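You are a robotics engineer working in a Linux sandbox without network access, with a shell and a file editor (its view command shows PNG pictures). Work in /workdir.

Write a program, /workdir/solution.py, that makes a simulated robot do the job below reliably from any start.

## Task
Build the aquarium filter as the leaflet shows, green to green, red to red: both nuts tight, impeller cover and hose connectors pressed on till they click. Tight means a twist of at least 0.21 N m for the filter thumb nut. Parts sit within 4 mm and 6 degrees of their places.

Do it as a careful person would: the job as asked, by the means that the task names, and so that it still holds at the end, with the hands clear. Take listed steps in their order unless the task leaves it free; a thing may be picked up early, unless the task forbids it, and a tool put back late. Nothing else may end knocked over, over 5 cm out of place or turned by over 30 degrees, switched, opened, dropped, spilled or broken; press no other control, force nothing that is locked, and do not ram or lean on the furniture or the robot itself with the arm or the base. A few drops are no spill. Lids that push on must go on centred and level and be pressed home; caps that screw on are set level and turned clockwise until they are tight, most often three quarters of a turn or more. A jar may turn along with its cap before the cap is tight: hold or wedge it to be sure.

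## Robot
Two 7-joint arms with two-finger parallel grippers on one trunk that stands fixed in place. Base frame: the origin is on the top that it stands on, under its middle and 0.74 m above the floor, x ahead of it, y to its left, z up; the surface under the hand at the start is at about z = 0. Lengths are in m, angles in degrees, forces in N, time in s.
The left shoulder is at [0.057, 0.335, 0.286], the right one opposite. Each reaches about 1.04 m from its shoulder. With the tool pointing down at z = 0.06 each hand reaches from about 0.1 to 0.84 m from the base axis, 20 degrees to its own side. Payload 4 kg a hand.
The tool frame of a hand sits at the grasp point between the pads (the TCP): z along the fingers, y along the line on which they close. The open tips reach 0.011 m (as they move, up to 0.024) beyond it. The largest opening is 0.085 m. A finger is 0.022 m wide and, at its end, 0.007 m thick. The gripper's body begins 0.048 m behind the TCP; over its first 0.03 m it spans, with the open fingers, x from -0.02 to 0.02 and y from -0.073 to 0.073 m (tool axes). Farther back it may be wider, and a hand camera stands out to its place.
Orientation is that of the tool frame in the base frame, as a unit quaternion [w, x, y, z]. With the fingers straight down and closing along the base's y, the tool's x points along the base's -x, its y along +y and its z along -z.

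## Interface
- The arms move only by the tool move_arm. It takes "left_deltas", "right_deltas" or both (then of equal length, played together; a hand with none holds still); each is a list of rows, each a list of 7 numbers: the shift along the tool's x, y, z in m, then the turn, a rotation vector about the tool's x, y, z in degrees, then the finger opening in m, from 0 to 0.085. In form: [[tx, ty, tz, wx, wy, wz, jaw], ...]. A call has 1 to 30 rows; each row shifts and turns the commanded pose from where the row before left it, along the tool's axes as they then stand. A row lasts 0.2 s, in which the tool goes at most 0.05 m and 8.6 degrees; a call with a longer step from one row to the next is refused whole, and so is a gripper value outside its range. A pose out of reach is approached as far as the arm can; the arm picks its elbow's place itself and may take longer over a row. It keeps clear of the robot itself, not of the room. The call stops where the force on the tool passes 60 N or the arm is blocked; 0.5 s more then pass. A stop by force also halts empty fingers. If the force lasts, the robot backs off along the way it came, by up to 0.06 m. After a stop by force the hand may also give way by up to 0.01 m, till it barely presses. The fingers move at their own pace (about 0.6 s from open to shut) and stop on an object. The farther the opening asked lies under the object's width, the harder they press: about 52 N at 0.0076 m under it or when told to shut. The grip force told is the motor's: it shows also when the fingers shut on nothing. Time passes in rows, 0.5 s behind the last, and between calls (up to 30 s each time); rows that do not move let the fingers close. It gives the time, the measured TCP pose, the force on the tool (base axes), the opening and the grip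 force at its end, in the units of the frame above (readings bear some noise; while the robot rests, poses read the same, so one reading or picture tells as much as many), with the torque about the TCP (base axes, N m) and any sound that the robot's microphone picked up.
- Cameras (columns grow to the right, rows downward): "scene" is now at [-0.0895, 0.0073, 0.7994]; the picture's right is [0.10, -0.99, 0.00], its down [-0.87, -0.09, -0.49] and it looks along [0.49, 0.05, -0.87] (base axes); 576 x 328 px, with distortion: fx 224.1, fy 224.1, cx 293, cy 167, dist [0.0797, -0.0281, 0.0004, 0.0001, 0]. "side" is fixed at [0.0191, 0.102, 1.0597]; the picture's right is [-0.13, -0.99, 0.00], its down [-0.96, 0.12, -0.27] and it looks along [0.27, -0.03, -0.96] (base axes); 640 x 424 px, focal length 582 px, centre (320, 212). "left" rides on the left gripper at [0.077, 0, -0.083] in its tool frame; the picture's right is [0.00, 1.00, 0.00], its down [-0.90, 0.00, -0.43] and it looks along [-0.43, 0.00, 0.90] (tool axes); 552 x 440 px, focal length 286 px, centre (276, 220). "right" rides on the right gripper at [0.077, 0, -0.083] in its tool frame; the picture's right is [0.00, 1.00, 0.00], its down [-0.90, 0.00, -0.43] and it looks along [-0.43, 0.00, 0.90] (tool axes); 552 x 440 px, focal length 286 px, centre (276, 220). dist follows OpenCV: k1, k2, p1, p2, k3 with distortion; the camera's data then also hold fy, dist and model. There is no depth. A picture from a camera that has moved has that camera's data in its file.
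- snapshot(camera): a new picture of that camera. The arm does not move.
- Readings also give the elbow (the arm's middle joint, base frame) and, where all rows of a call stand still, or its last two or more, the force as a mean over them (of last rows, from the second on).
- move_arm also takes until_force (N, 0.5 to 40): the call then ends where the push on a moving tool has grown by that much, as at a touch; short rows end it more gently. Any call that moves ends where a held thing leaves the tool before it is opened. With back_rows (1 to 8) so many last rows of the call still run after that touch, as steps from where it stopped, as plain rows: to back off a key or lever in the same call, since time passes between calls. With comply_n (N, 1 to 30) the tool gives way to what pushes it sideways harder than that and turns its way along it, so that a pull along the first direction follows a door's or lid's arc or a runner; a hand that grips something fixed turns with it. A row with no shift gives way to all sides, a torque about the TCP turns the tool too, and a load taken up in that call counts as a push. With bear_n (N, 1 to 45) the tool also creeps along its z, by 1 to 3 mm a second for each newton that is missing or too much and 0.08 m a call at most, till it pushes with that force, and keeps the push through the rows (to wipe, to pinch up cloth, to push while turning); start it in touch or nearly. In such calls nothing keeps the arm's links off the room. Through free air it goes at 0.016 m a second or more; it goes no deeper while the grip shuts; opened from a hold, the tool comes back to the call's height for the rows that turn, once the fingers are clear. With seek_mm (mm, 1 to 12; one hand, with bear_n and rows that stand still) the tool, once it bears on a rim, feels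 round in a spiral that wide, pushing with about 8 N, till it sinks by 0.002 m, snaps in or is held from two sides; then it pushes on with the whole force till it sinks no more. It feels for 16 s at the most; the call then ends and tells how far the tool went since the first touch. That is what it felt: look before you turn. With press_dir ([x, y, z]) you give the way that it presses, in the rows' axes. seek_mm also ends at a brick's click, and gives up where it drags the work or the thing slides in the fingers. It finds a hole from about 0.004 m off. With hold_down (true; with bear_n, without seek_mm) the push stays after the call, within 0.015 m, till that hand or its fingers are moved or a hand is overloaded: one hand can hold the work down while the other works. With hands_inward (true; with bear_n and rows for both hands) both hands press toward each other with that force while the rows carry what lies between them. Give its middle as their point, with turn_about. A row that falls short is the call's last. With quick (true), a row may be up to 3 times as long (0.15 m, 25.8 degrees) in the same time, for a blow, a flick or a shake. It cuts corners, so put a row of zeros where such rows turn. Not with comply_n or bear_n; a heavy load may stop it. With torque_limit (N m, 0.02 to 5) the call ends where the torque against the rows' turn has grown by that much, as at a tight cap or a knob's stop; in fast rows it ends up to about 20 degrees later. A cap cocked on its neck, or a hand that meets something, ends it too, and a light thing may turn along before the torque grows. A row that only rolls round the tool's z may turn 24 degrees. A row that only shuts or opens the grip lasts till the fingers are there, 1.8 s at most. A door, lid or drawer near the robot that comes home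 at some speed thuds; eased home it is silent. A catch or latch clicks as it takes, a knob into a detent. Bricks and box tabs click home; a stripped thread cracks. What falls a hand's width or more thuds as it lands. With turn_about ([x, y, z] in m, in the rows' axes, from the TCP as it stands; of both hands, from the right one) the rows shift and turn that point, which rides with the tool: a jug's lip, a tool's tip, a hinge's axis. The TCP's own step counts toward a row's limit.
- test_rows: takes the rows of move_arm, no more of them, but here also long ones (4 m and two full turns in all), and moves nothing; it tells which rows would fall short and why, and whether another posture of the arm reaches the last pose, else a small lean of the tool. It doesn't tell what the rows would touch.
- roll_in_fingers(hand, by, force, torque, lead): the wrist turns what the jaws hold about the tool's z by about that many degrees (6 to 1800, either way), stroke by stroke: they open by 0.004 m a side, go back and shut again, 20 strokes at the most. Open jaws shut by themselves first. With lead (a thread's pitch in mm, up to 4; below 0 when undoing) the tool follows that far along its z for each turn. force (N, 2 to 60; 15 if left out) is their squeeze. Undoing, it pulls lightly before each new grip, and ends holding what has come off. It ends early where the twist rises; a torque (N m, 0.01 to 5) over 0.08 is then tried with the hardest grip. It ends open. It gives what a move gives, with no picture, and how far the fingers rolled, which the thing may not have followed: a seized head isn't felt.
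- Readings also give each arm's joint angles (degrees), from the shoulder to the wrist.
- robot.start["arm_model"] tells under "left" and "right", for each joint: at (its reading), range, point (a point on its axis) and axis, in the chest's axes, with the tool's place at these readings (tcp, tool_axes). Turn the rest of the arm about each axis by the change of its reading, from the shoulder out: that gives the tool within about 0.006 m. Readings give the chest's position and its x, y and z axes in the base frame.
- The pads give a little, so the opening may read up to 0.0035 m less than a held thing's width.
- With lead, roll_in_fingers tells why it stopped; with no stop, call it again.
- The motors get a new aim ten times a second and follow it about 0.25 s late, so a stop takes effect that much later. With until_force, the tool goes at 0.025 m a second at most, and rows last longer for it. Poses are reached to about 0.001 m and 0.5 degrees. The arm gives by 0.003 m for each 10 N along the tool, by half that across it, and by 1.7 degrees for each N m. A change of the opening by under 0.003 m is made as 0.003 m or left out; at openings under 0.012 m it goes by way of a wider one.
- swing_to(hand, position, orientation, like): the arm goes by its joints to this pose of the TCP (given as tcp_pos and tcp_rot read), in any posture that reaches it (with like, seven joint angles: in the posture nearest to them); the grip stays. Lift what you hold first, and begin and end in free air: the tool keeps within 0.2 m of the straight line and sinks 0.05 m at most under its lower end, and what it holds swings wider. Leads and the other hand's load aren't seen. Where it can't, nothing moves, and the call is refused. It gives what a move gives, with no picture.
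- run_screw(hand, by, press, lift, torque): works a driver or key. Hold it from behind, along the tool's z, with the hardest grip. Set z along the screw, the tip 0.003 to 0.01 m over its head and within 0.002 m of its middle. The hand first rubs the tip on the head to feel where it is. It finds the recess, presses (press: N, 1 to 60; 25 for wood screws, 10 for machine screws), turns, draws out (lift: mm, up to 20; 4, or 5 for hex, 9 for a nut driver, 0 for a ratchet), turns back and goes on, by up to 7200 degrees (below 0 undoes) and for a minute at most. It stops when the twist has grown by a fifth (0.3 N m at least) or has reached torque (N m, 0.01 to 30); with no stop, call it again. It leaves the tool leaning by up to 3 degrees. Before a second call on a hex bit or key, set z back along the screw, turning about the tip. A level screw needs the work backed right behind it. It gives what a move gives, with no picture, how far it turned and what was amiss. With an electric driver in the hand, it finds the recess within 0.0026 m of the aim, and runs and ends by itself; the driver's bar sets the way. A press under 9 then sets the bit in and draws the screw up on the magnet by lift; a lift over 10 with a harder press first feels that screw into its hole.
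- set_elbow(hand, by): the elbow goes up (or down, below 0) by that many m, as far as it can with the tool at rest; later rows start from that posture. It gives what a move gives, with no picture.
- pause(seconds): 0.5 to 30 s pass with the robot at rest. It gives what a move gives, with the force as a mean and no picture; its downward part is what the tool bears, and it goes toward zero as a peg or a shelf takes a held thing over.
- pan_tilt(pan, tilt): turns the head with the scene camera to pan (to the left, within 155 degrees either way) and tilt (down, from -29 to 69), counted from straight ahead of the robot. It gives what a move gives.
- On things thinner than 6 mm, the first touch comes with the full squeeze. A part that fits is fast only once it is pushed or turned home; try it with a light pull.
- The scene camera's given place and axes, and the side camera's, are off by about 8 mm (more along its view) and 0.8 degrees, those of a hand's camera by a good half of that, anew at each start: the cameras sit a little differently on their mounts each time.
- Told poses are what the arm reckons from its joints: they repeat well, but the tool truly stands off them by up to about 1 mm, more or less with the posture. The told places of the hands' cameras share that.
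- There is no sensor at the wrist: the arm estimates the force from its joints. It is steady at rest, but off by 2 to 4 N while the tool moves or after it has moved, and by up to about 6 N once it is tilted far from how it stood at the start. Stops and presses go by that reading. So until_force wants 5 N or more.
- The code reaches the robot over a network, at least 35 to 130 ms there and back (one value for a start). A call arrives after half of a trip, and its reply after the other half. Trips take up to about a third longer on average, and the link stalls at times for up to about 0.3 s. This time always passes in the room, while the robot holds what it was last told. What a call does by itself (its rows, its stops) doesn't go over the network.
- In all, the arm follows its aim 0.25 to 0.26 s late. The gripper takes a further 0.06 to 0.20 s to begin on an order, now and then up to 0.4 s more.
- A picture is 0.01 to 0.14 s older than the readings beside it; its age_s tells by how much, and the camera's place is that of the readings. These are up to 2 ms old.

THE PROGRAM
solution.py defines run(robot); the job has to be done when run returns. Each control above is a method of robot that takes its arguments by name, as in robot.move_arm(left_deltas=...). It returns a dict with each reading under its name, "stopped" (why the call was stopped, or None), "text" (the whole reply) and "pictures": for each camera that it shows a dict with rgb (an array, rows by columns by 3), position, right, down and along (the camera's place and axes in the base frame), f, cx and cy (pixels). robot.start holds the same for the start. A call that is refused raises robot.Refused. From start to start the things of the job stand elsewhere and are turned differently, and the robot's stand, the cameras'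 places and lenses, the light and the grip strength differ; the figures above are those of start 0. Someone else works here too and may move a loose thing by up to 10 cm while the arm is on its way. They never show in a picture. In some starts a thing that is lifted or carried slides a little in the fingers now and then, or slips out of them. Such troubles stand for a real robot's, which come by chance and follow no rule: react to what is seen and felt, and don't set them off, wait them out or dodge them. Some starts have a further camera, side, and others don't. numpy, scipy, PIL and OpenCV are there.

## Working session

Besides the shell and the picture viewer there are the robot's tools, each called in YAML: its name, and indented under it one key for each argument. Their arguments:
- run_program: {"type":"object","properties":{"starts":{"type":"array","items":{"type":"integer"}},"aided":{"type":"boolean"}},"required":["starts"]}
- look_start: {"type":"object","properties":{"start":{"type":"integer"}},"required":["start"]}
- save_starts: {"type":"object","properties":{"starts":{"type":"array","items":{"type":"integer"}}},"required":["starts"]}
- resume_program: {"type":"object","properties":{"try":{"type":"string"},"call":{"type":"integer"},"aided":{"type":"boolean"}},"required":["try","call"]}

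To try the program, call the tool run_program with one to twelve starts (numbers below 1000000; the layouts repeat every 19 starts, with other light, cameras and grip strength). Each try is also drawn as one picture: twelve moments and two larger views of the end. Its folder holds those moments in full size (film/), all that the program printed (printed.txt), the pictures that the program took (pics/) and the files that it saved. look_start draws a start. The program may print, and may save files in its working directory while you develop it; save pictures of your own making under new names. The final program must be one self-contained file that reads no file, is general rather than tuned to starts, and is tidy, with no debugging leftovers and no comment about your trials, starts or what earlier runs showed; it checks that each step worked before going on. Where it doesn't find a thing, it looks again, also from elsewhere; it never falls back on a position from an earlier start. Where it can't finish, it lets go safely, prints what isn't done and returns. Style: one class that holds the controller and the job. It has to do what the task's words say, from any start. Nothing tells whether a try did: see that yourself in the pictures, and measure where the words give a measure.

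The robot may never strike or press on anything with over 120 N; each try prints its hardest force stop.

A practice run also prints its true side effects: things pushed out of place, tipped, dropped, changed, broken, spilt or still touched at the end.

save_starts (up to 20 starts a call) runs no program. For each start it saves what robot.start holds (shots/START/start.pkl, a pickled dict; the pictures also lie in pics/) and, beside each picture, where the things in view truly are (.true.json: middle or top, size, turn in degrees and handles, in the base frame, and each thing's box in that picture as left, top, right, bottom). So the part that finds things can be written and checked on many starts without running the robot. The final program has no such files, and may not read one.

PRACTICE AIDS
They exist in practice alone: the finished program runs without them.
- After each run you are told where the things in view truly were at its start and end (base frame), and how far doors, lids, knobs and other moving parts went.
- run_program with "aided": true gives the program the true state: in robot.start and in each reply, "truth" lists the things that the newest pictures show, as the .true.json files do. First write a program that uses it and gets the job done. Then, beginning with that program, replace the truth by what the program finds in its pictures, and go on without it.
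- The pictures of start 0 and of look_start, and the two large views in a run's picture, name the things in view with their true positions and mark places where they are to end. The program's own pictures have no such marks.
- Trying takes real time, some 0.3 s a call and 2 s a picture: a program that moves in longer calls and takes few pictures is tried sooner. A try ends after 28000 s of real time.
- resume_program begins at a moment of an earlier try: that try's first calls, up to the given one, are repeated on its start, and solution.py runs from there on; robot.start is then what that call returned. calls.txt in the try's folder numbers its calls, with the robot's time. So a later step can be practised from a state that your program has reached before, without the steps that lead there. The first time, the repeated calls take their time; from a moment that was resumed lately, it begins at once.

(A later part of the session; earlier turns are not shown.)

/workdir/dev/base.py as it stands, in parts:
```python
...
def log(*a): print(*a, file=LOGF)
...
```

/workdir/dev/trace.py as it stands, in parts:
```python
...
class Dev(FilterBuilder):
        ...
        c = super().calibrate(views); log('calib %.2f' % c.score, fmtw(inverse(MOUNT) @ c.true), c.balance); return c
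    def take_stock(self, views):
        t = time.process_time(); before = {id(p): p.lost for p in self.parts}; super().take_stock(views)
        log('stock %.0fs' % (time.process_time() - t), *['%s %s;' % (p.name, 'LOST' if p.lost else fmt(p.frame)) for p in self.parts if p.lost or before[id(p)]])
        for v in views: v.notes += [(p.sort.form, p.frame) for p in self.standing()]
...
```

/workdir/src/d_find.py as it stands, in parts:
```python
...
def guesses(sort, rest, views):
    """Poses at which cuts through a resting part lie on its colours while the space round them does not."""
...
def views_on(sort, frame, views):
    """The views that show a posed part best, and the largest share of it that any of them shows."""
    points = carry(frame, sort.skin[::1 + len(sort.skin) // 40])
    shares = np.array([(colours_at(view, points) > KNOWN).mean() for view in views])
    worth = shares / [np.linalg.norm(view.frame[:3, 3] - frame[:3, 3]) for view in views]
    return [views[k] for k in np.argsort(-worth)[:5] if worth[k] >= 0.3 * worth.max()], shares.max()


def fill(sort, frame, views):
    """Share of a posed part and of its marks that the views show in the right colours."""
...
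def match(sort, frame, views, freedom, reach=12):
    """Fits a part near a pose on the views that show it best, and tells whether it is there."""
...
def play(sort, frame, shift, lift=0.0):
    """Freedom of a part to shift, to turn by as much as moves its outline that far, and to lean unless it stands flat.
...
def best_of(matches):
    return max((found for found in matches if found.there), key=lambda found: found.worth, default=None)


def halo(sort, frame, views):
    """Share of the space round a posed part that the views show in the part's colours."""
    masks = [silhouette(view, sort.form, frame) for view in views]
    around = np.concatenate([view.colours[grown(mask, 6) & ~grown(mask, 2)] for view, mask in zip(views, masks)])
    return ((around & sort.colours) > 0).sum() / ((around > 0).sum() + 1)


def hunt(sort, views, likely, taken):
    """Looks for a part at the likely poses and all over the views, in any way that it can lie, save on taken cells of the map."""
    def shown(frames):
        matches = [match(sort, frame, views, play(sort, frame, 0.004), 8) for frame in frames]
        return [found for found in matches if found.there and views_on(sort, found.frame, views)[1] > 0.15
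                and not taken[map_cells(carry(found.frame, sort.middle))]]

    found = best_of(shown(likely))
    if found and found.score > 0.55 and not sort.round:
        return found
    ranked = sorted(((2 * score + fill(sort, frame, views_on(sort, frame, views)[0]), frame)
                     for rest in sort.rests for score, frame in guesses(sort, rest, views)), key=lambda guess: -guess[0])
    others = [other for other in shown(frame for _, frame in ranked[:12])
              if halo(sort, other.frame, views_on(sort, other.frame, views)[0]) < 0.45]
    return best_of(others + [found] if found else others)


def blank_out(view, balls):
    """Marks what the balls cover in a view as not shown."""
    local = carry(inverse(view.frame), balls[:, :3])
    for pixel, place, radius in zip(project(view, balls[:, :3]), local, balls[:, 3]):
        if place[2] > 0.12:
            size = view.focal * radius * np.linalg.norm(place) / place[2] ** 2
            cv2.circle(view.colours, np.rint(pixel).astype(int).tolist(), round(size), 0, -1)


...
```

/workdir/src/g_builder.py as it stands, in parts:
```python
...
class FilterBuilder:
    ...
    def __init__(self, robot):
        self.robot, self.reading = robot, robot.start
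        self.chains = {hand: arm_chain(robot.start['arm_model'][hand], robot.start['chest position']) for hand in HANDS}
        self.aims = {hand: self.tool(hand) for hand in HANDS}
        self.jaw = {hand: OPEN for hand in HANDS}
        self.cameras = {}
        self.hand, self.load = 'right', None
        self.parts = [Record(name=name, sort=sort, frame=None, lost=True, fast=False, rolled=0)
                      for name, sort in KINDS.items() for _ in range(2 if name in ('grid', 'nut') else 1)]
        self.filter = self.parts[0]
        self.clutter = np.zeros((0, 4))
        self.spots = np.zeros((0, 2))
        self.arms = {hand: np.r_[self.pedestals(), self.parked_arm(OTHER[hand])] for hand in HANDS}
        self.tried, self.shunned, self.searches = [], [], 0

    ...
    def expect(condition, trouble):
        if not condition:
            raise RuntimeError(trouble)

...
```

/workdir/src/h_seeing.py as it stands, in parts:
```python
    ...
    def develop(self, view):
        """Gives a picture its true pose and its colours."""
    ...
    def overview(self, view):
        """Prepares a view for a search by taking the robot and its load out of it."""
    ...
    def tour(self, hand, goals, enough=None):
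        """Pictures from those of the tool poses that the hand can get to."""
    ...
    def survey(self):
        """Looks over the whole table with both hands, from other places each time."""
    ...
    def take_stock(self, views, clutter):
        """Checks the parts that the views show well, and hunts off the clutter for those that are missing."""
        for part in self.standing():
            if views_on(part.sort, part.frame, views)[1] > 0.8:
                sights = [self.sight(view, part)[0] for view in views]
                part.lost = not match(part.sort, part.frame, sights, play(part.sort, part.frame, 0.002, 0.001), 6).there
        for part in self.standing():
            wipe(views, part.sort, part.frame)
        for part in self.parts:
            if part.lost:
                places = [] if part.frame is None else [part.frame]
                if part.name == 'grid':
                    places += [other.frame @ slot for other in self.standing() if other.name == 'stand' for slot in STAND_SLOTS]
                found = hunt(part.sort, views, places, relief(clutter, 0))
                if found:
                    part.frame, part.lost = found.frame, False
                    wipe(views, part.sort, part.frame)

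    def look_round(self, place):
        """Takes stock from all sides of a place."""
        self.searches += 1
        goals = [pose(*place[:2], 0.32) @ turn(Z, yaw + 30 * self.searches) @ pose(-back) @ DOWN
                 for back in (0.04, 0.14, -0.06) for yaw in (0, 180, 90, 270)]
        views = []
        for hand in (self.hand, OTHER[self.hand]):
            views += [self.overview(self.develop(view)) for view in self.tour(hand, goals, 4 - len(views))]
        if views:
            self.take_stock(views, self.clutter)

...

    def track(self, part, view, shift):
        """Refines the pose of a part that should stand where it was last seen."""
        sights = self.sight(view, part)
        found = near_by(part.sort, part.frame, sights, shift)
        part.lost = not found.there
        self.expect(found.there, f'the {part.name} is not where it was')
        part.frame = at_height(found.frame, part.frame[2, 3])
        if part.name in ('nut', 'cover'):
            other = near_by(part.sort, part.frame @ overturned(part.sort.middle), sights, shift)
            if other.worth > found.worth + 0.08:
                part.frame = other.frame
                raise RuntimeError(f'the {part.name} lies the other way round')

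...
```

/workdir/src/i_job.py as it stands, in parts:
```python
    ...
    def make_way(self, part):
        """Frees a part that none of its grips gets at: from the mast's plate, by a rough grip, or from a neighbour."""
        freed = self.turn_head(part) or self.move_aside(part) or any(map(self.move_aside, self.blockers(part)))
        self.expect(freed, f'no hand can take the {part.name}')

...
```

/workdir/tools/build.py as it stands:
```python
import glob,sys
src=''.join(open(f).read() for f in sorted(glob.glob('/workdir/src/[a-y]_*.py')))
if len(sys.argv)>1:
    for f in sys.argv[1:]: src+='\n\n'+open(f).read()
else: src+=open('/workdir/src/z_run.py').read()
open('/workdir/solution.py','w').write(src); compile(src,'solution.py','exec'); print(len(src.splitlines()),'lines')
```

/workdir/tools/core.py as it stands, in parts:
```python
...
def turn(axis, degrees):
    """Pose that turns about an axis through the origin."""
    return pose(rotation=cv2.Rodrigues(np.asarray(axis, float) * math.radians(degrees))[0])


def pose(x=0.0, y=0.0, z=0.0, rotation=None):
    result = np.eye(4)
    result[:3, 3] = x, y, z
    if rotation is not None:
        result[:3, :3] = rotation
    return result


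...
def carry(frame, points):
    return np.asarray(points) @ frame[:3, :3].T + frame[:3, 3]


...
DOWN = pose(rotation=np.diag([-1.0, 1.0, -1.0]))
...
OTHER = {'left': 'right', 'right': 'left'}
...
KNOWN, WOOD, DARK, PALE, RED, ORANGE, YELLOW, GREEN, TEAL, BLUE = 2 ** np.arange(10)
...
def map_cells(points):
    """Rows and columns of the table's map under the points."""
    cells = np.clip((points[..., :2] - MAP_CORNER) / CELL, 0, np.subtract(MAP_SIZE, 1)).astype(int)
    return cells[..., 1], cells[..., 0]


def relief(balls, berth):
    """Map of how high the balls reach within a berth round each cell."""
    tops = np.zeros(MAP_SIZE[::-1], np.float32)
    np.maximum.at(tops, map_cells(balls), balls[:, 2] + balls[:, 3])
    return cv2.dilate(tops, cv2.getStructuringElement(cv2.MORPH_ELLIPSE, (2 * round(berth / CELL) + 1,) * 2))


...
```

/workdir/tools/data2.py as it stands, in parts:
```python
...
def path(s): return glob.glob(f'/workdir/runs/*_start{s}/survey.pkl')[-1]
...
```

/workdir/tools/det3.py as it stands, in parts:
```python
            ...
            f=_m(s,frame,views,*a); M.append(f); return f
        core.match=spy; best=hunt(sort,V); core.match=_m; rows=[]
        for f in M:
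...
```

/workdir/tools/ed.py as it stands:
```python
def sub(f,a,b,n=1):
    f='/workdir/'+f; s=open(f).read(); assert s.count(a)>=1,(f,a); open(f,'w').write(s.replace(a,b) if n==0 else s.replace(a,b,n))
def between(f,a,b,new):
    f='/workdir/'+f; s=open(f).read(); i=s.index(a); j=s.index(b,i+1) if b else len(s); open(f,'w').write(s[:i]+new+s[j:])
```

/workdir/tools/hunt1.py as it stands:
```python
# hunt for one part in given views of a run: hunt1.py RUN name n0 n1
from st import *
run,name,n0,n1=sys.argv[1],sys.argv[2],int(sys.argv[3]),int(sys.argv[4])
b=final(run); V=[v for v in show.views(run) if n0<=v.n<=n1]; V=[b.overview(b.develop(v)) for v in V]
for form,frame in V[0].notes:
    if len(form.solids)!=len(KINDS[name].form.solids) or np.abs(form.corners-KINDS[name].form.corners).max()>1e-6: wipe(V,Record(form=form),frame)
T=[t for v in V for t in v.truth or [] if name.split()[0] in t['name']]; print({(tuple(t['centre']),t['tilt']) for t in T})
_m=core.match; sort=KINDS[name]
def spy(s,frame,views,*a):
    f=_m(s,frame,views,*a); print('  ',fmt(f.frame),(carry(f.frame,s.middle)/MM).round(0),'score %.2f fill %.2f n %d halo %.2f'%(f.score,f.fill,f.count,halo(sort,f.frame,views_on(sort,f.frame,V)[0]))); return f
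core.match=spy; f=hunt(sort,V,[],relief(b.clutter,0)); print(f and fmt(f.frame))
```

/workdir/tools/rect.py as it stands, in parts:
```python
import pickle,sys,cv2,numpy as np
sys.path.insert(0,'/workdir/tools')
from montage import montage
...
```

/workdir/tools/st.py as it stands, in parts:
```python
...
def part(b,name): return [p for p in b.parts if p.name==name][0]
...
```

```bash
cd /workdir && cat > /tmp/e1.py <<'EOF'
import sys; sys.path.insert(0,'/workdir/tools')
from ed import *
sub('dev/trace.py','def take_stock(self, views):','def take_stock(self, views, *a):'); sub('dev/trace.py','super().take_stock(views)','super().take_stock(views, *a)')
sub('tools/det3.py','hunt(sort,V)','hunt(sort,V,[],relief(np.zeros((0,4)),0))')
between('src/d_find.py','def hunt(','def blank_out','''def hunt(sort, views, likely, taken):
    """Looks for a part at the likely poses and all over the views, in any way that it can lie, save on taken cells of the map."""
    def shown(frames):
        for frame in frames:
            found = match(sort, frame, views, play(sort, frame, 0.004), 8)
            best, share = views_on(sort, found.frame, views)
            if share > 0.15 and not taken[map_cells(carry(found.frame, sort.middle))]:
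                found.halo = halo(sort, found.frame, best)
                found.worth -= found.halo / 2
                yield found

    found = best_of(shown(likely))
    if found and found.score > 0.55 and not sort.round:
        return found
    ranked = sorted(((2 * score + fill(sort, frame, views_on(sort, frame, views)[0]), frame)
                     for rest in sort.rests for score, frame in guesses(sort, rest, views)), key=lambda guess: -guess[0])
    others = [other for other in shown(frame for _, frame in ranked[:12]) if other.halo < 0.45]
    return best_of(others + [found] if found else others)


''')
sub('src/g_builder.py','frame=None, lost=True, fast=False','frame=None, lost=True, vague=False, fast=False')
sub('src/h_seeing.py','''                    part.frame, part.lost = found.frame, False
''','''                    part.frame, part.lost, part.vague = found.frame, False, part.frame is not None
''')
between('src/h_seeing.py','    def look_round(','    def track(','''    def look_round(self, place, heights=(0.32,)):
        """Takes stock from all sides of a place, from as low as the hand can get."""
        self.searches += 1
        goals = [pose(*place[:2], height) @ turn(Z, yaw + 30 * self.searches) @ pose(0.07 - 0.35 * height + aside) @ DOWN
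                 for aside in (0, -0.1, 0.1) for height in heights for yaw in (0, 180, 90, 270)]
        views = []
        for hand in (self.hand, OTHER[self.hand]):
            views += [self.overview(self.develop(view)) for view in self.tour(hand, goals, 4 - len(views))]
        if views:
            self.take_stock(views, self.clutter)

    def find(self, part):
        """Looks for a lost part where it last was and then over the whole table, and from close by how it lies."""
        if part.lost and part.frame is not None:
            self.look_round(part.frame[:3, 3])
        if part.lost:
            self.survey()
        if part.vague and part.sort.round and not part.lost:
            part.lost = True
            self.look_round(part.frame[:3, 3], part.frame[2, 3] + np.array([0.1, 0.15, 0.2]))
        part.vague = False
        self.expect(not part.lost, f'the {part.name} is not to be found')

''')
sub('src/i_job.py','''        self.expect(freed, f'no hand can take the {part.name}')''','''        part.vague |= not freed
        self.expect(freed, f'no hand can take the {part.name}')''')
EOF
python3 /tmp/e1.py; cd tools; OMP_NUM_THREADS=1 python3 hunt1.py 018_start84 nut 470 479 | tail -1; ls /tmp/hyp_* | sed 's/.*hyp_//; s/.pkl//' | tr '\n' ' '
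```

```text
[210.0 -295.2 13.8 yaw -170.6 tilt 89.7]
010_start19 010_start20 010_start21 010_start22 010_start23 010_start24 010_start25 010_start26 010_start27 010_start28 012_start29 012_start30 012_start31 012_start32 012_start33 012_start34 012_start35 012_start36 012_start37 012_start45 012_start60 015_start39 015_start40 015_start43 015_start53 015_start55 015_start57 015_start79 017_start84 017_start86 017_start87 017_start89 018_start76 018_start78 018_start80 018_start84 018_start86 018_start87 018_start89 018_start98 
```

```bash
cd /workdir && cat > /tmp/e1.py <<'EOF'
import sys; sys.path.insert(0,'/workdir/tools')
from ed import *
between('src/h_seeing.py','    def find(','    def track(','''    def inspect(self, part):
        """Makes sure from close by how a small part lies that has turned up again."""
        if part.vague and part.sort.round and not part.lost:
            part.lost = True
            self.look_round(part.frame[:3, 3], part.frame[2, 3] + np.array([0.1, 0.15, 0.2]))
        part.vague = False

    def find(self, part):
        """Looks for a lost part where it last was, and then over the whole table."""
        self.inspect(part)
        if part.lost and part.frame is not None:
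            self.look_round(part.frame[:3, 3])
            self.inspect(part)
        if part.lost:
            self.survey()
            self.inspect(part)
        self.expect(not part.lost, f'the {part.name} is not to be found')

''')
EOF
python3 /tmp/e1.py; cd tools; export OMP_NUM_THREADS=1; python3 -c "import lib"; K=$(ls /tmp/hyp_* | sed 's/.*hyp_//; s/.pkl//'); A=$(echo "$K" | head -20); B=$(echo "$K" | tail -20); (python3 det2.py $A > /tmp/d2a.txt 2>&1 &) ; timeout 570 python3 det2.py $B > /tmp/d2b.txt 2>&1; sleep 5; cat /tmp/d2a.txt /tmp/d2b.txt | grep -E "LOST|!!!|Error" | cut -c1-260; wc -l /tmp/d2?.txt; tail -2 /tmp/d2b.txt
```

```text
  18 /tmp/d2a.txt
  18 /tmp/d2b.txt
  36 total
start86  cas 0.79/0 lid 0.80/1 car 0.82/1 blu 0.88/1 bla 0.88/1 sta 0.74/1 gri 0.85/1 gri 0.84/2 cov 0.84/1 nut 0.87/1 nut 0.83/1 imp 0.74/1 red 0.71/1 gre 0.70/0 33s
start87  cas 0.71/1 lid 0.69/1 car 0.72/1 blu 0.78/1 bla 0.65/1 sta 0.58/1 gri 0.70/2 gri 0.73/2 cov 0.70/1 nut 0.79/2 nut 0.77/1 imp 0.54/1 red 0.61/2 gre 0.57/2 34s
```

```bash
cd /workdir/tools; export OMP_NUM_THREADS=1; sleep 45; cat /tmp/d2a.txt | grep -E "LOST|!!!|Error"; (timeout 520 python3 plan1.py 19 20 21 22 23 24 25 26 27 > /tmp/pa.txt 2>&1 &) ; timeout 520 python3 plan1.py 28 29 30 31 32 33 34 35 36 37 > /tmp/pb.txt 2>&1; sleep 8; cat /tmp/pa.txt /tmp/pb.txt
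```

```text
19 cramp 1.2 1.2 2s|impel r0 1.3+6.8|cover l0 1.7+2.4|grid l0 3.9+2.3|grid r15 2.7+2.3|carbo l0 1.6+2.2|blue  l0 2.2+2.5|black l0 1.2+3.1|lid l0 1.4+1.4|nut l0 1.2+2.2|nut l0 1.2+3.1|red c r60 2.1>t0 l0 1.9+1.3|green l0 1.2>t101 l60 1.4>t0 l0 1.2+1.5 total 7s
20 cramp 1.2 1.2 2s|impel r0 2.3+6.8|cover l0 1.7+2.4|grid r15 2.8+2.3|grid r30 3.3+2.5|carbo r0 1.3+2.2|blue  r0 1.7+2.1|black l15 2.6+2.3|lid l0 1.2+1.4|nut l0 1.3+2.2|nut l0 2.2+3.3|red c l100 1.4>t101 r60 1.7>t0 l0 1.7+1.3|green l0 1.4>t101 l60 2.0>t0 l0 1.2+1.6 total 9s
21 cramp 2.8 2.8 1s|impel r0 2.5+8.0|cover r45 1.1>t0 r0 3.5+3.5|grid r15 3.8+2.3|grid r15 4.5+2.3|carbo r0 2.1+2.7|blue  r0 1.7+2.2|black r0 1.2+2.2|lid r0 1.6+1.6|nut r0 1.3+3.9|nut r0 1.2+2.3|red c r120 1.3>t101 r60 1.3>t0 r0 1.2+2.1|green r120 3.1>t101 l60 2.0>t0 r0 4.0+1.4 total 9s
22 cramp 1.2 1.2 2s|impel l0 1.6+6.7|cover l0 1.2+2.4|grid r15 2.8+2.4|grid r15 2.2+2.4|carbo l0 1.9+2.7|blue  r0 1.7+2.3|black r15 2.6+2.4|lid l0 1.9+2.0|nut l0 3.0+2.2|nut r0 3.0+2.2|red c r0 1.1>t101 r60 2.1>t0 l0 2.4+1.3|green l60 1.3>t0 l0 1.2+2.4 total 7s
23 cramp 1.2 1.2 1s|impel r90 7.1>t76 r55 2.1>t0 r0 1.3+8.5|cover l0 9.3+2.5|grid r0 1.8+3.1|grid r0 1.3+2.4|carbo l0 1.8+2.2|blue  l0 1.7+2.1|black l0 1.2+2.1|lid l0 2.1+1.6|nut r0 3.2+3.9|nut l0 4.1+2.2|red c r60 1.6>t0 r0 2.6+2.3|green r80 1.1>t101 r60 2.1>t0 r0 2.1+1.3 total 9s
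24 cramp 1.2 1.2 2s|impel r0 1.6+8.4|cover l0 1.7+2.5|grid r0 1.7+2.8|grid r0 1.2+2.3|carbo l0 1.7+2.2|blue  l15 3.5+2.1|black r0 2.1+2.2|lid r0 1.5+1.8|nut l0 3.2+2.3|nut l0 1.7+3.5|red c l0 1.4>t101 l60 1.4>t0 l0 3.3+1.3|green l15 2.0>t101 r60 2.3>t0 l0 1.7+1.4 total 9s
25 cramp 1.2 1.2 4s|impel r0 1.3+7.2|cover l0 3.6+2.5|grid r15 2.7+2.8|grid r0 1.8+2.2|carbo l0 2.7+2.3|blue  l0 1.1+2.2|black l0 1.2+2.2|lid l0 1.5+1.5|nut l0 1.3+2.2|nut l45 1.1>t0 l0 1.7+2.1|red c l60 1.7>t0 r0 2.1+1.3|green r120 1.0>t101 l40 3.1>t0 r0 2.5+1.3 total 13s
26 cramp 1.2 1.2 2s|impel r0 1.3+7.6|cover l0 1.8+2.5|grid r0 2.1+2.2|grid r15 2.5+2.2|carbo r0 2.9+2.5|blue  r0 1.2+2.1|black l0 1.8+2.1|lid l0 1.2+1.6|nut l0 1.5+2.3|nut r0 2.0+2.2|red c r15 1.8>t101 r60 1.3>t0 r0 2.6+1.4|green r60 1.7>t0 l0 1.9+1.3 total 11s
27 cramp inf case:r20 1.5 1.2 4s|impel l0 1.7+6.8|cover r55 3.5>t0 l0 2.6+2.5|grid l15 3.0+2.2|grid r0 1.7+3.3|carbo l0 1.7+2.3|blue  l0 1.3+2.2|black l15 4.2+2.8|lid l15 3.5+1.6|nut l20 1.5>t0 l0 1.6+2.3|nut l0 3.6+2.2|red c r60 1.6>t0 r0 2.6+3.2|green r40 2.6>t0 r0 3.4+1.9 total 12s
28 cramp 1.9 1.9 2s|impel r0 1.2+8.1|cover r35 1.2>t0 r0 1.2+3.7|grid r0 1.3+3.0|grid r0 1.8+2.5|carbo l0 1.6+2.2|blue  l0 1.6+2.1|black l0 1.2+2.1|lid l0 1.4+1.6|nut r0 3.6+3.3|nut l0 1.7+2.2|red c l60 1.4>t101 l40 1.5>t0 r0 3.3+1.9|green r40 2.2>t0 r0 3.4+1.3 total 9s
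29 cramp 1.2 1.2 2s|impel l0 3.6+6.8|cover l0 1.1+2.5|grid r15 2.8+2.2|grid r0 1.2+2.6|carbo l0 3.5+2.2|blue  r0 1.7+2.9|black l0 1.7+2.1|lid l0 1.2+1.5|nut l0 2.9+2.3|nut l0 8.3+2.2|red c r60 1.9>t0 r0 3.1+2.6|green l60 5.4>t0 r0 3.1+1.3 total 8s
30 cramp 1.2 1.2 2s|impel pan70 r55 30.3>t0 r0 2.1+8.4|cover r45 1.0>t0 r0 3.4+4.0|grid r0 1.2+2.8|grid r0 2.3+2.2|carbo l0 3.0+2.2|blue  r0 1.7+2.3|black l0 1.7+2.5|lid l0 1.4+1.5|nut l0 2.0+2.3|nut l0 1.3+2.7|red c l15 2.2>t101 r60 1.8>t0 l0 1.9+1.3|green r40 2.5>t0 l0 1.9+1.3 total 11s
31 cramp 1.5 1.5 2s|impel l0 2.2+6.9|cover l0 1.2+2.5|grid r15 3.1+2.6|grid r15 2.2+2.5|carbo r0 1.2+2.3|blue  r0 1.5+2.2|black l0 1.7+2.6|lid r0 1.6+1.5|nut r0 2.9+2.2|nut l0 1.7+3.1|red c l60 3.1>t0 l0 1.2+1.3|green l60 1.3>t0 l0 3.3+1.3 total 7s
32 cramp 3.4 green:l0 6.8>t101 3.4 8s|impel r0 1.9+9.2|cover r45 1.6>t0 r0 2.8+4.8|grid l0 1.7+2.4|grid l0 1.2+2.2|carbo l0 1.3+3.4|blue  l0 3.0+2.1|black l0 1.3+2.1|lid r0 2.3+3.2|nut r0 1.2+4.1|nut r0 3.2+3.1|red c r60 10.2>t0 r0 2.8+3.1|green l100 1.7>t101 l40 3.1>t0 l0 1.2+1.4 total 16s
33 cramp 1.2 1.2 3s|impel l0 1.7+6.8|cover l0 7.9+2.5|grid l0 2.0+2.2|grid l0 2.5+2.2|carbo l0 1.2+2.2|blue  r0 1.9+2.1|black r45 1.4>t0 r0 1.2+2.1|lid r0 1.1+1.5|nut r0 1.2+3.2|nut l0 1.7+2.4|red c r15 2.4>t101 r60 3.0>t0 r0 1.2+1.4 9s|green r60 1.0>t0 l0 3.9+1.3 total 18s
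34 cramp 1.2 1.2 2s|impel r0 2.4+7.8|cover r0 1.2+3.4|grid r0 1.3+2.2|grid r15 2.2+2.8|carbo l0 2.3+2.3|blue  r0 1.9+2.1|black l0 1.6+2.5|lid l0 1.2+1.5|nut r0 2.5+3.6|nut l0 1.7+2.6|red c l15 1.2>t101 l60 1.4>t0 r0 1.5+1.6|green l15 3.1>t101 r60 1.7>t0 l0 1.7+1.3 total 9s
35 cramp 1.2 1.2 1s|impel l0 1.7+6.7|cover l0 2.8+2.5|grid r15 2.7+2.6|grid r0 1.2+2.5|carbo l0 1.8+2.2|blue  r0 1.9+2.7|black l0 1.6+2.3|lid l30 3.8+1.6|nut l0 2.0+2.3|nut r0 2.0+2.2|red c r60 2.8>t0 r0 1.1+2.2|green r0 1.3>t101 r60 1.3>t0 r0 1.1+1.3 total 7s
36 cramp 1.2 1.2 2s|impel r0 1.2+6.8|cover l0 3.7+2.4|grid r0 2.6+2.3|grid r0 1.2+2.4|carbo l0 1.8+2.5|blue  l0 1.2+2.9|black l0 1.2+3.4|lid l15 2.4+1.4|nut l20 1.2>t0 r0 3.7+2.1|nut l0 1.7+3.2|red c l60 2.0>t0 l0 1.2+1.3|green l60 3.0>t0 l0 1.2+1.9 total 8s
37 cramp 1.2 1.2 2s|impel l0 1.6+6.7|cover l0 2.4+2.5|grid r0 2.1+2.3|grid r15 2.5+2.2|carbo l0 2.3+2.2|blue  l0 1.2+2.1|black l0 1.1+2.3|lid r0 1.6+1.7|nut l0 2.5+2.3|nut l0 1.2+2.5|red c r40 2.7>t0 r0 3.3+1.3|green r15 2.3>t101 r40 3.4>t0 l0 1.7+1.3 total 7s
```

```bash
cd /workdir && python3 tools/build.py dev/base.py dev/trace.py
cat > tools/ov.sh <<'EOF'
#!/bin/bash
# overview of runs: ov.sh 021
for d in /workdir/runs/$1*; do echo "## $(basename $d) $(tail -1 $d/log.txt | cut -c1-4) $(grep -oE '#[0-9]+ t[0-9]+' $d/log.txt | tail -1)"; grep -E "^(SETBACK|Traceback)" $d/log.txt | cut -c1-130; done
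EOF
chmod +x tools/ov.sh
```

```text
1951 lines
```

run_program:
  starts: [103,106,108,99,95,97]
  aided: true

```text
start 103: the program ran to its end; ended at 2222 s after 952 calls; force stops 0; side effects: none; picture: runs/021_start103/film.png
truly, at the start (base frame, m): filter case middle [0.177, -0.155, 0.06], turned -108.0 degrees; filter impeller middle [0.402, 0.121, 0.022], turned 111.0 degrees; filter grid middle [0.238, 0.185, 0.05], turned -86.0 degrees; filter grid middle [0.242, 0.14, 0.05], turned -86.0 degrees; black filter foam middle [0.115, 0.051, 0.045], turned -23.0 degrees; blue filter foam middle [0.399, -0.05, 0.045], turned 6.0 degrees; carbon cartridge middle [0.412, 0.194, 0.045], turned -78.0 degrees; filter lid middle [0.382, -0.266, 0.028], turned -79.0 degrees; impeller cover middle [0.14, -0.344, 0.017], turned 90.0 degrees; filter thumb nut middle [0.21, -0.33, 0.009], turned -49.0 degrees; filter thumb nut middle [0.264, -0.363, 0.009], turned -25.0 degrees; green hose connector middle [0.166, -0.449, 0.011], turned -124.0 degrees; red hose connector middle [0.292, -0.422, 0.011], turned -4.0 degrees; aquarium filter leaflet middle [0.579, -0.073, 0.133], turned -91.0 degrees
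truly, at the end (base frame, m): filter case middle [0.211, -0.134, 0.06], turned -97.0 degrees; filter impeller middle [0.202, -0.204, 0.054], turned 143.0 degrees; filter grid middle [0.218, -0.081, 0.051], turned -97.0 degrees; filter grid middle [0.211, -0.135, 0.051], turned -97.0 degrees; black filter foam middle [0.22, -0.055, 0.051], turned 83.0 degrees; blue filter foam middle [0.214, -0.107, 0.051], turned -97.0 degrees; carbon cartridge middle [0.208, -0.158, 0.051], turned -97.0 degrees; filter lid middle [0.211, -0.133, 0.098], turned -97.0 degrees; impeller cover middle [0.203, -0.204, 0.077], turned -4.0 degrees; filter thumb nut middle [0.225, -0.024, 0.114], turned -20.0 degrees; filter thumb nut middle [0.198, -0.243, 0.114], turned -82.0 degrees; green hose connector middle [0.218, -0.074, 0.131], turned 115.0 degrees; red hose connector middle [0.204, -0.19, 0.13], turned -178.0 degrees; drip stand middle [0.242, 0.136, 0.013], turned -86.0 degrees; fountain motor base middle [0.27, 0.67, 0.051], turned -90.0 degrees; aquarium filter leaflet middle [0.579, -0.073, 0.133], turned -91.0 degrees
5 setbacks

start 106: the program ran to its end; ended at 853 s after 468 calls; force stops 0; side effects: none; picture: runs/021_start106/film.png
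truly, at the start (base frame, m): filter case middle [0.226, -0.046, 0.06], turned -93.0 degrees; filter impeller middle [0.076, -0.027, 0.022], turned -5.0 degrees; filter grid middle [0.18, 0.242, 0.05], turned -102.0 degrees; filter grid middle [0.171, 0.197, 0.05], turned -102.0 degrees; black filter foam middle [0.463, 0.295, 0.045], turned 113.0 degrees; blue filter foam middle [0.321, 0.191, 0.045], turned 37.0 degrees; carbon cartridge middle [0.089, -0.107, 0.045], turned -15.0 degrees; filter lid middle [0.367, -0.109, 0.028], turned 102.0 degrees; impeller cover middle [0.233, -0.347, 0.017], turned 178.0 degrees; filter thumb nut middle [0.108, -0.184, 0.009], turned 89.0 degrees; filter thumb nut middle [0.204, -0.251, 0.009], turned -95.0 degrees; green hose connector middle [0.139, -0.398, 0.011], turned -29.0 degrees; red hose connector middle [0.022, -0.208, 0.011], turned -93.0 degrees; aquarium filter leaflet middle [0.576, -0.054, 0.133], turned -87.0 degrees; mailer leaflet middle [0.811, -0.12, 0.133], turned 90.0 degrees
truly, at the end (base frame, m): filter case middle [0.226, -0.046, 0.06], turned -93.0 degrees; filter impeller middle [0.076, -0.027, 0.022], turned -5.0 degrees; filter grid middle [0.18, 0.242, 0.05], turned -102.0 degrees; filter grid middle [0.171, 0.197, 0.05], turned -102.0 degrees; black filter foam middle [0.463, 0.295, 0.045], turned 113.0 degrees; blue filter foam middle [0.321, 0.191, 0.045], turned 37.0 degrees; carbon cartridge middle [0.089, -0.107, 0.045], turned -15.0 degrees; filter lid middle [0.367, -0.109, 0.028], turned 102.0 degrees; impeller cover middle [0.233, -0.347, 0.017], turned 178.0 degrees; filter thumb nut middle [0.108, -0.184, 0.009], turned 89.0 degrees; filter thumb nut middle [0.204, -0.251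, 0.009], turned -95.0 degrees; green hose connector middle [0.139, -0.398, 0.011], turned -29.0 degrees; red hose connector middle [0.022, -0.208, 0.011], turned -93.0 degrees; drip stand middle [0.17, 0.193, 0.013], turned -102.0 degrees; fountain motor base middle [0.27, 0.72, 0.051], turned -90.0 degrees; fountain tower middle [0.37, 0.57, 0.077], turned -90.0 degrees
Stopped: the fingers missed the impeller. Not fitted: impeller, cover, grid, grid, carbon cartridge, blue foam, black foam, lid, nut, nut, red connector, green connector.
9 setbacks

start 108: the program ran to its end; ended at 1858 s after 820 calls; force stops 0; side effects: none; picture: runs/021_start108/film.png
truly, at the start (base frame, m): filter case middle [0.286, -0.25, 0.06], turned -90.0 degrees; filter impeller middle [0.467, -0.103, 0.022], turned -131.0 degrees; filter grid middle [0.287, 0.025, 0.05], turned -95.0 degrees; filter grid middle [0.283, -0.02, 0.05], turned -95.0 degrees; black filter foam middle [0.406, -0.006, 0.045], turned -121.0 degrees; blue filter foam middle [0.139, 0.068, 0.045], turned 48.0 degrees; carbon cartridge middle [0.383, -0.13, 0.045], turned -154.0 degrees; filter lid middle [0.429, -0.356, 0.028], turned -81.0 degrees; filter thumb nut middle [0.16, -0.577, 0.009], turned 98.0 degrees; filter thumb nut middle [0.346, -0.661, 0.009], turned 82.0 degrees; green hose connector middle [0.177, -0.321, 0.011], turned -31.0 degrees; red hose connector middle [0.15, -0.252, 0.011], turned 120.0 degrees; aquarium filter leaflet middle [0.625, -0.241, 0.133], turned -95.0 degrees; drip stand middle [0.282, -0.024, 0.013], turned -95.0 degrees; fountain crown middle [0.385, 0.168, 0.01], turned -90.0 degrees
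truly, at the end (base frame, m): filter case middle [0.284, -0.25, 0.06], turned -89.0 degrees; filter impeller middle [0.285, -0.32, 0.054], turned 150.0 degrees; filter grid middle [0.284, -0.251, 0.051], turned -90.0 degrees; filter grid middle [0.284, -0.197, 0.051], turned -89.0 degrees; black filter foam middle [0.282, -0.173, 0.051], turned -90.0 degrees; blue filter foam middle [0.285, -0.224, 0.051], turned 91.0 degrees; carbon cartridge middle [0.285, -0.274, 0.051], turned 91.0 degrees; filter lid middle [0.284, -0.249, 0.098], turned -89.0 degrees; filter thumb nut middle [0.283, -0.14, 0.114], turned 142.0 degrees; filter thumb nut middle [0.286, -0.36, 0.114], turned -62.0 degrees; green hose connector middle [0.284, -0.192, 0.131], turned 56.0 degrees; red hose connector middle [0.285, -0.307, 0.13], turned -68.0 degrees; drip stand middle [0.282, -0.024, 0.013], turned -95.0 degrees; aquarium filter leaflet middle [0.625, -0.241, 0.133], turned -95.0 degrees
5 setbacks

start 99: the program ran to its end; ended at 2007 s after 802 calls; force stops 0; side effects: none; picture: runs/021_start99/film.png
truly, at the start (base frame, m): filter case middle [0.272, -0.103, 0.06], turned -91.0 degrees; filter impeller middle [0.298, 0.055, 0.012], turned 10.0 degrees; filter grid middle [0.248, 0.185, 0.05], turned -55.0 degrees; filter grid middle [0.273, 0.148, 0.05], turned -55.0 degrees; black filter foam middle [0.408, 0.116, 0.045], turned -159.0 degrees; blue filter foam middle [0.488, 0.031, 0.045], turned -165.0 degrees; carbon cartridge middle [0.396, 0.006, 0.045], turned 74.0 degrees; filter lid middle [0.444, -0.19, 0.028], turned -90.0 degrees; impeller cover middle [0.117, -0.234, 0.017], turned 139.0 degrees; filter thumb nut middle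 [0.337, -0.395, 0.009], turned -172.0 degrees; filter thumb nut middle [0.22, -0.336, 0.009], turned -156.0 degrees; green hose connector middle [0.422, -0.411, 0.012], turned -35.0 degrees; red hose connector middle [0.275, -0.464, 0.011], turned -24.0 degrees; aquarium filter leaflet middle [0.639, -0.115, 0.133], turned -91.0 degrees; drip stand middle [0.276, 0.144, 0.013], turned -55.0 degrees
truly, at the end (base frame, m): filter case middle [0.271, -0.103, 0.06], turned -90.0 degrees; filter impeller middle [0.27, -0.174, 0.054], turned -90.0 degrees; filter grid middle [0.271, -0.103, 0.051], turned -90.0 degrees; filter grid middle [0.272, -0.05, 0.051], turned -90.0 degrees; black filter foam middle [0.272, -0.025, 0.051], turned 90.0 degrees; blue filter foam middle [0.27, -0.078, 0.051], turned -90.0 degrees; carbon cartridge middle [0.27, -0.127, 0.051], turned 89.0 degrees; filter lid middle [0.271, -0.103, 0.098], turned -90.0 degrees; impeller cover middle [0.27, -0.173, 0.077], turned 18.0 degrees; filter thumb nut middle [0.27, -0.213, 0.114], turned 162.0 degrees; filter thumb nut middle [0.271, 0.007, 0.114], turned -81.0 degrees; green hose connector middle [0.272, -0.044, 0.13], turned -30.0 degrees; red hose connector middle [0.271, -0.16, 0.13], turned 90.0 degrees; drip stand middle [0.276, 0.144, 0.013], turned -55.0 degrees; aquarium filter leaflet middle [0.639, -0.115, 0.133], turned -91.0 degrees; fountain motor base middle [0.32, 0.67, 0.051], turned -90.0 degrees
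1 setbacks

start 95: the program ran to its end; ended at 1257 s after 515 calls; force stops 0; side effects: none; picture: runs/021_start95/film.png
truly, at the start (base frame, m): filter case middle [0.309, 0.07, 0.06], turned -89.0 degrees; filter impeller middle [0.166, 0.185, 0.022], turned 175.0 degrees; filter grid middle [0.282, 0.359, 0.05], turned -102.0 degrees; filter grid middle [0.273, 0.315, 0.05], turned -102.0 degrees; black filter foam middle [0.45, 0.264, 0.045], turned -62.0 degrees; blue filter foam middle [0.441, 0.169, 0.045], turned -152.0 degrees; carbon cartridge middle [0.456, 0.374, 0.045], turned 159.0 degrees; filter lid middle [0.44, -0.038, 0.028], turned 100.0 degrees; impeller cover middle [0.247, -0.113, 0.017], turned -145.0 degrees; filter thumb nut middle [0.228, -0.203, 0.009], turned 85.0 degrees; filter thumb nut middle [0.262, -0.269, 0.009], turned -164.0 degrees; green hose connector middle [0.367, -0.205, 0.011], turned -158.0 degrees; red hose connector middle [0.211, -0.326, 0.011], turned -21.0 degrees; aquarium filter leaflet middle [0.623, 0.018, 0.133], turned -91.0 degrees; fountain crown middle [0.385, 0.468, 0.01], turned -90.0 degrees; drip stand middle [0.272, 0.311, 0.013], turned -102.0 degrees
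truly, at the end (base frame, m): filter case middle [0.309, 0.071, 0.06], turned -89.0 degrees; filter impeller middle [0.309, 0.001, 0.054], turned -150.0 degrees; filter grid middle [0.309, 0.07, 0.051], turned -89.0 degrees; filter grid middle [0.308, 0.123, 0.051], turned -89.0 degrees; black filter foam middle [0.309, 0.149, 0.051], turned -88.0 degrees; blue filter foam middle [0.308, 0.098, 0.051], turned 91.0 degrees; carbon cartridge middle [0.308, 0.048, 0.051], turned 91.0 degrees; filter lid middle [0.309, 0.072, 0.098], turned -90.0 degrees; impeller cover middle [0.31, 0.001, 0.077], turned -143.0 degrees; filter thumb nut middle [0.31, -0.039, 0.114], turned 129.0 degrees; filter thumb nut middle [0.307, 0.181, 0.114], turned -121.0 degrees; green hose connector middle [0.31, 0.129, 0.131], turned 173.0 degrees; red hose connector middle [0.31, 0.013, 0.131], turned 0.0 degrees; drip stand middle [0.272, 0.311, 0.013], turned -102.0 degrees; aquarium filter leaflet middle [0.623, 0.018, 0.133], turned -91.0 degrees; fountain crown middle [0.385, 0.468, 0.01], turned -90.0 degrees
0 setbacks

start 97: the program ran to its end; ended at 2145 s after 897 calls; force stops 0; side effects: none; picture: runs/021_start97/film.png
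truly, at the start (base frame, m): filter case middle [0.059, -0.687, 0.06], turned 64.0 degrees; filter impeller middle [0.227, -0.084, 0.022], turned 83.0 degrees; filter grid middle [0.112, -0.142, 0.05], turned -78.0 degrees; filter grid middle [0.122, -0.186, 0.05], turned -78.0 degrees; black filter foam middle [0.329, -0.08, 0.045], turned -89.0 degrees; blue filter foam middle [0.505, -0.119, 0.045], turned 104.0 degrees; carbon cartridge middle [0.37, -0.295, 0.045], turned 76.0 degrees; filter lid middle [0.397, -0.518, 0.028], turned -94.0 degrees; impeller cover middle [0.176, -0.503, 0.017], turned 56.0 degrees; filter thumb nut middle [0.307, -0.602, 0.009], turned 50.0 degrees; filter thumb nut middle [0.247, -0.677, 0.009], turned -49.0 degrees; green hose connector middle [0.186, -0.413, 0.011], turned 161.0 degrees; red hose connector middle [0.433, -0.691, 0.011], turned -32.0 degrees; fountain crown middle [0.335, 0.018, 0.01], turned -90.0 degrees; small fountain tier middle [0.355, 0.11, 0.017], turned -90.0 degrees; fountain tower middle [0.37, 0.22, 0.077], turned -90.0 degrees
truly, at the end (base frame, m): filter case middle [0.059, -0.685, 0.06], turned 63.0 degrees; filter impeller middle [0.092, -0.623, 0.054], turned -117.0 degrees; filter grid middle [0.034, -0.731, 0.051], turned 63.0 degrees; filter grid middle [0.059, -0.684, 0.051], turned 63.0 degrees; black filter foam middle [0.023, -0.754, 0.051], turned 63.0 degrees; blue filter foam middle [0.048, -0.708, 0.051], turned -117.0 degrees; carbon cartridge middle [0.069, -0.663, 0.051], turned 62.0 degrees; filter lid middle [0.059, -0.684, 0.098], turned 62.0 degrees; impeller cover middle [0.091, -0.623, 0.077], turned -92.0 degrees; filter thumb nut middle [0.11, -0.587, 0.114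], turned 162.0 degrees; filter thumb nut middle [0.008, -0.783, 0.114], turned -43.0 degrees; green hose connector middle [0.032, -0.737, 0.131], turned -101.0 degrees; red hose connector middle [0.086, -0.633, 0.13], turned 176.0 degrees
5 setbacks
```

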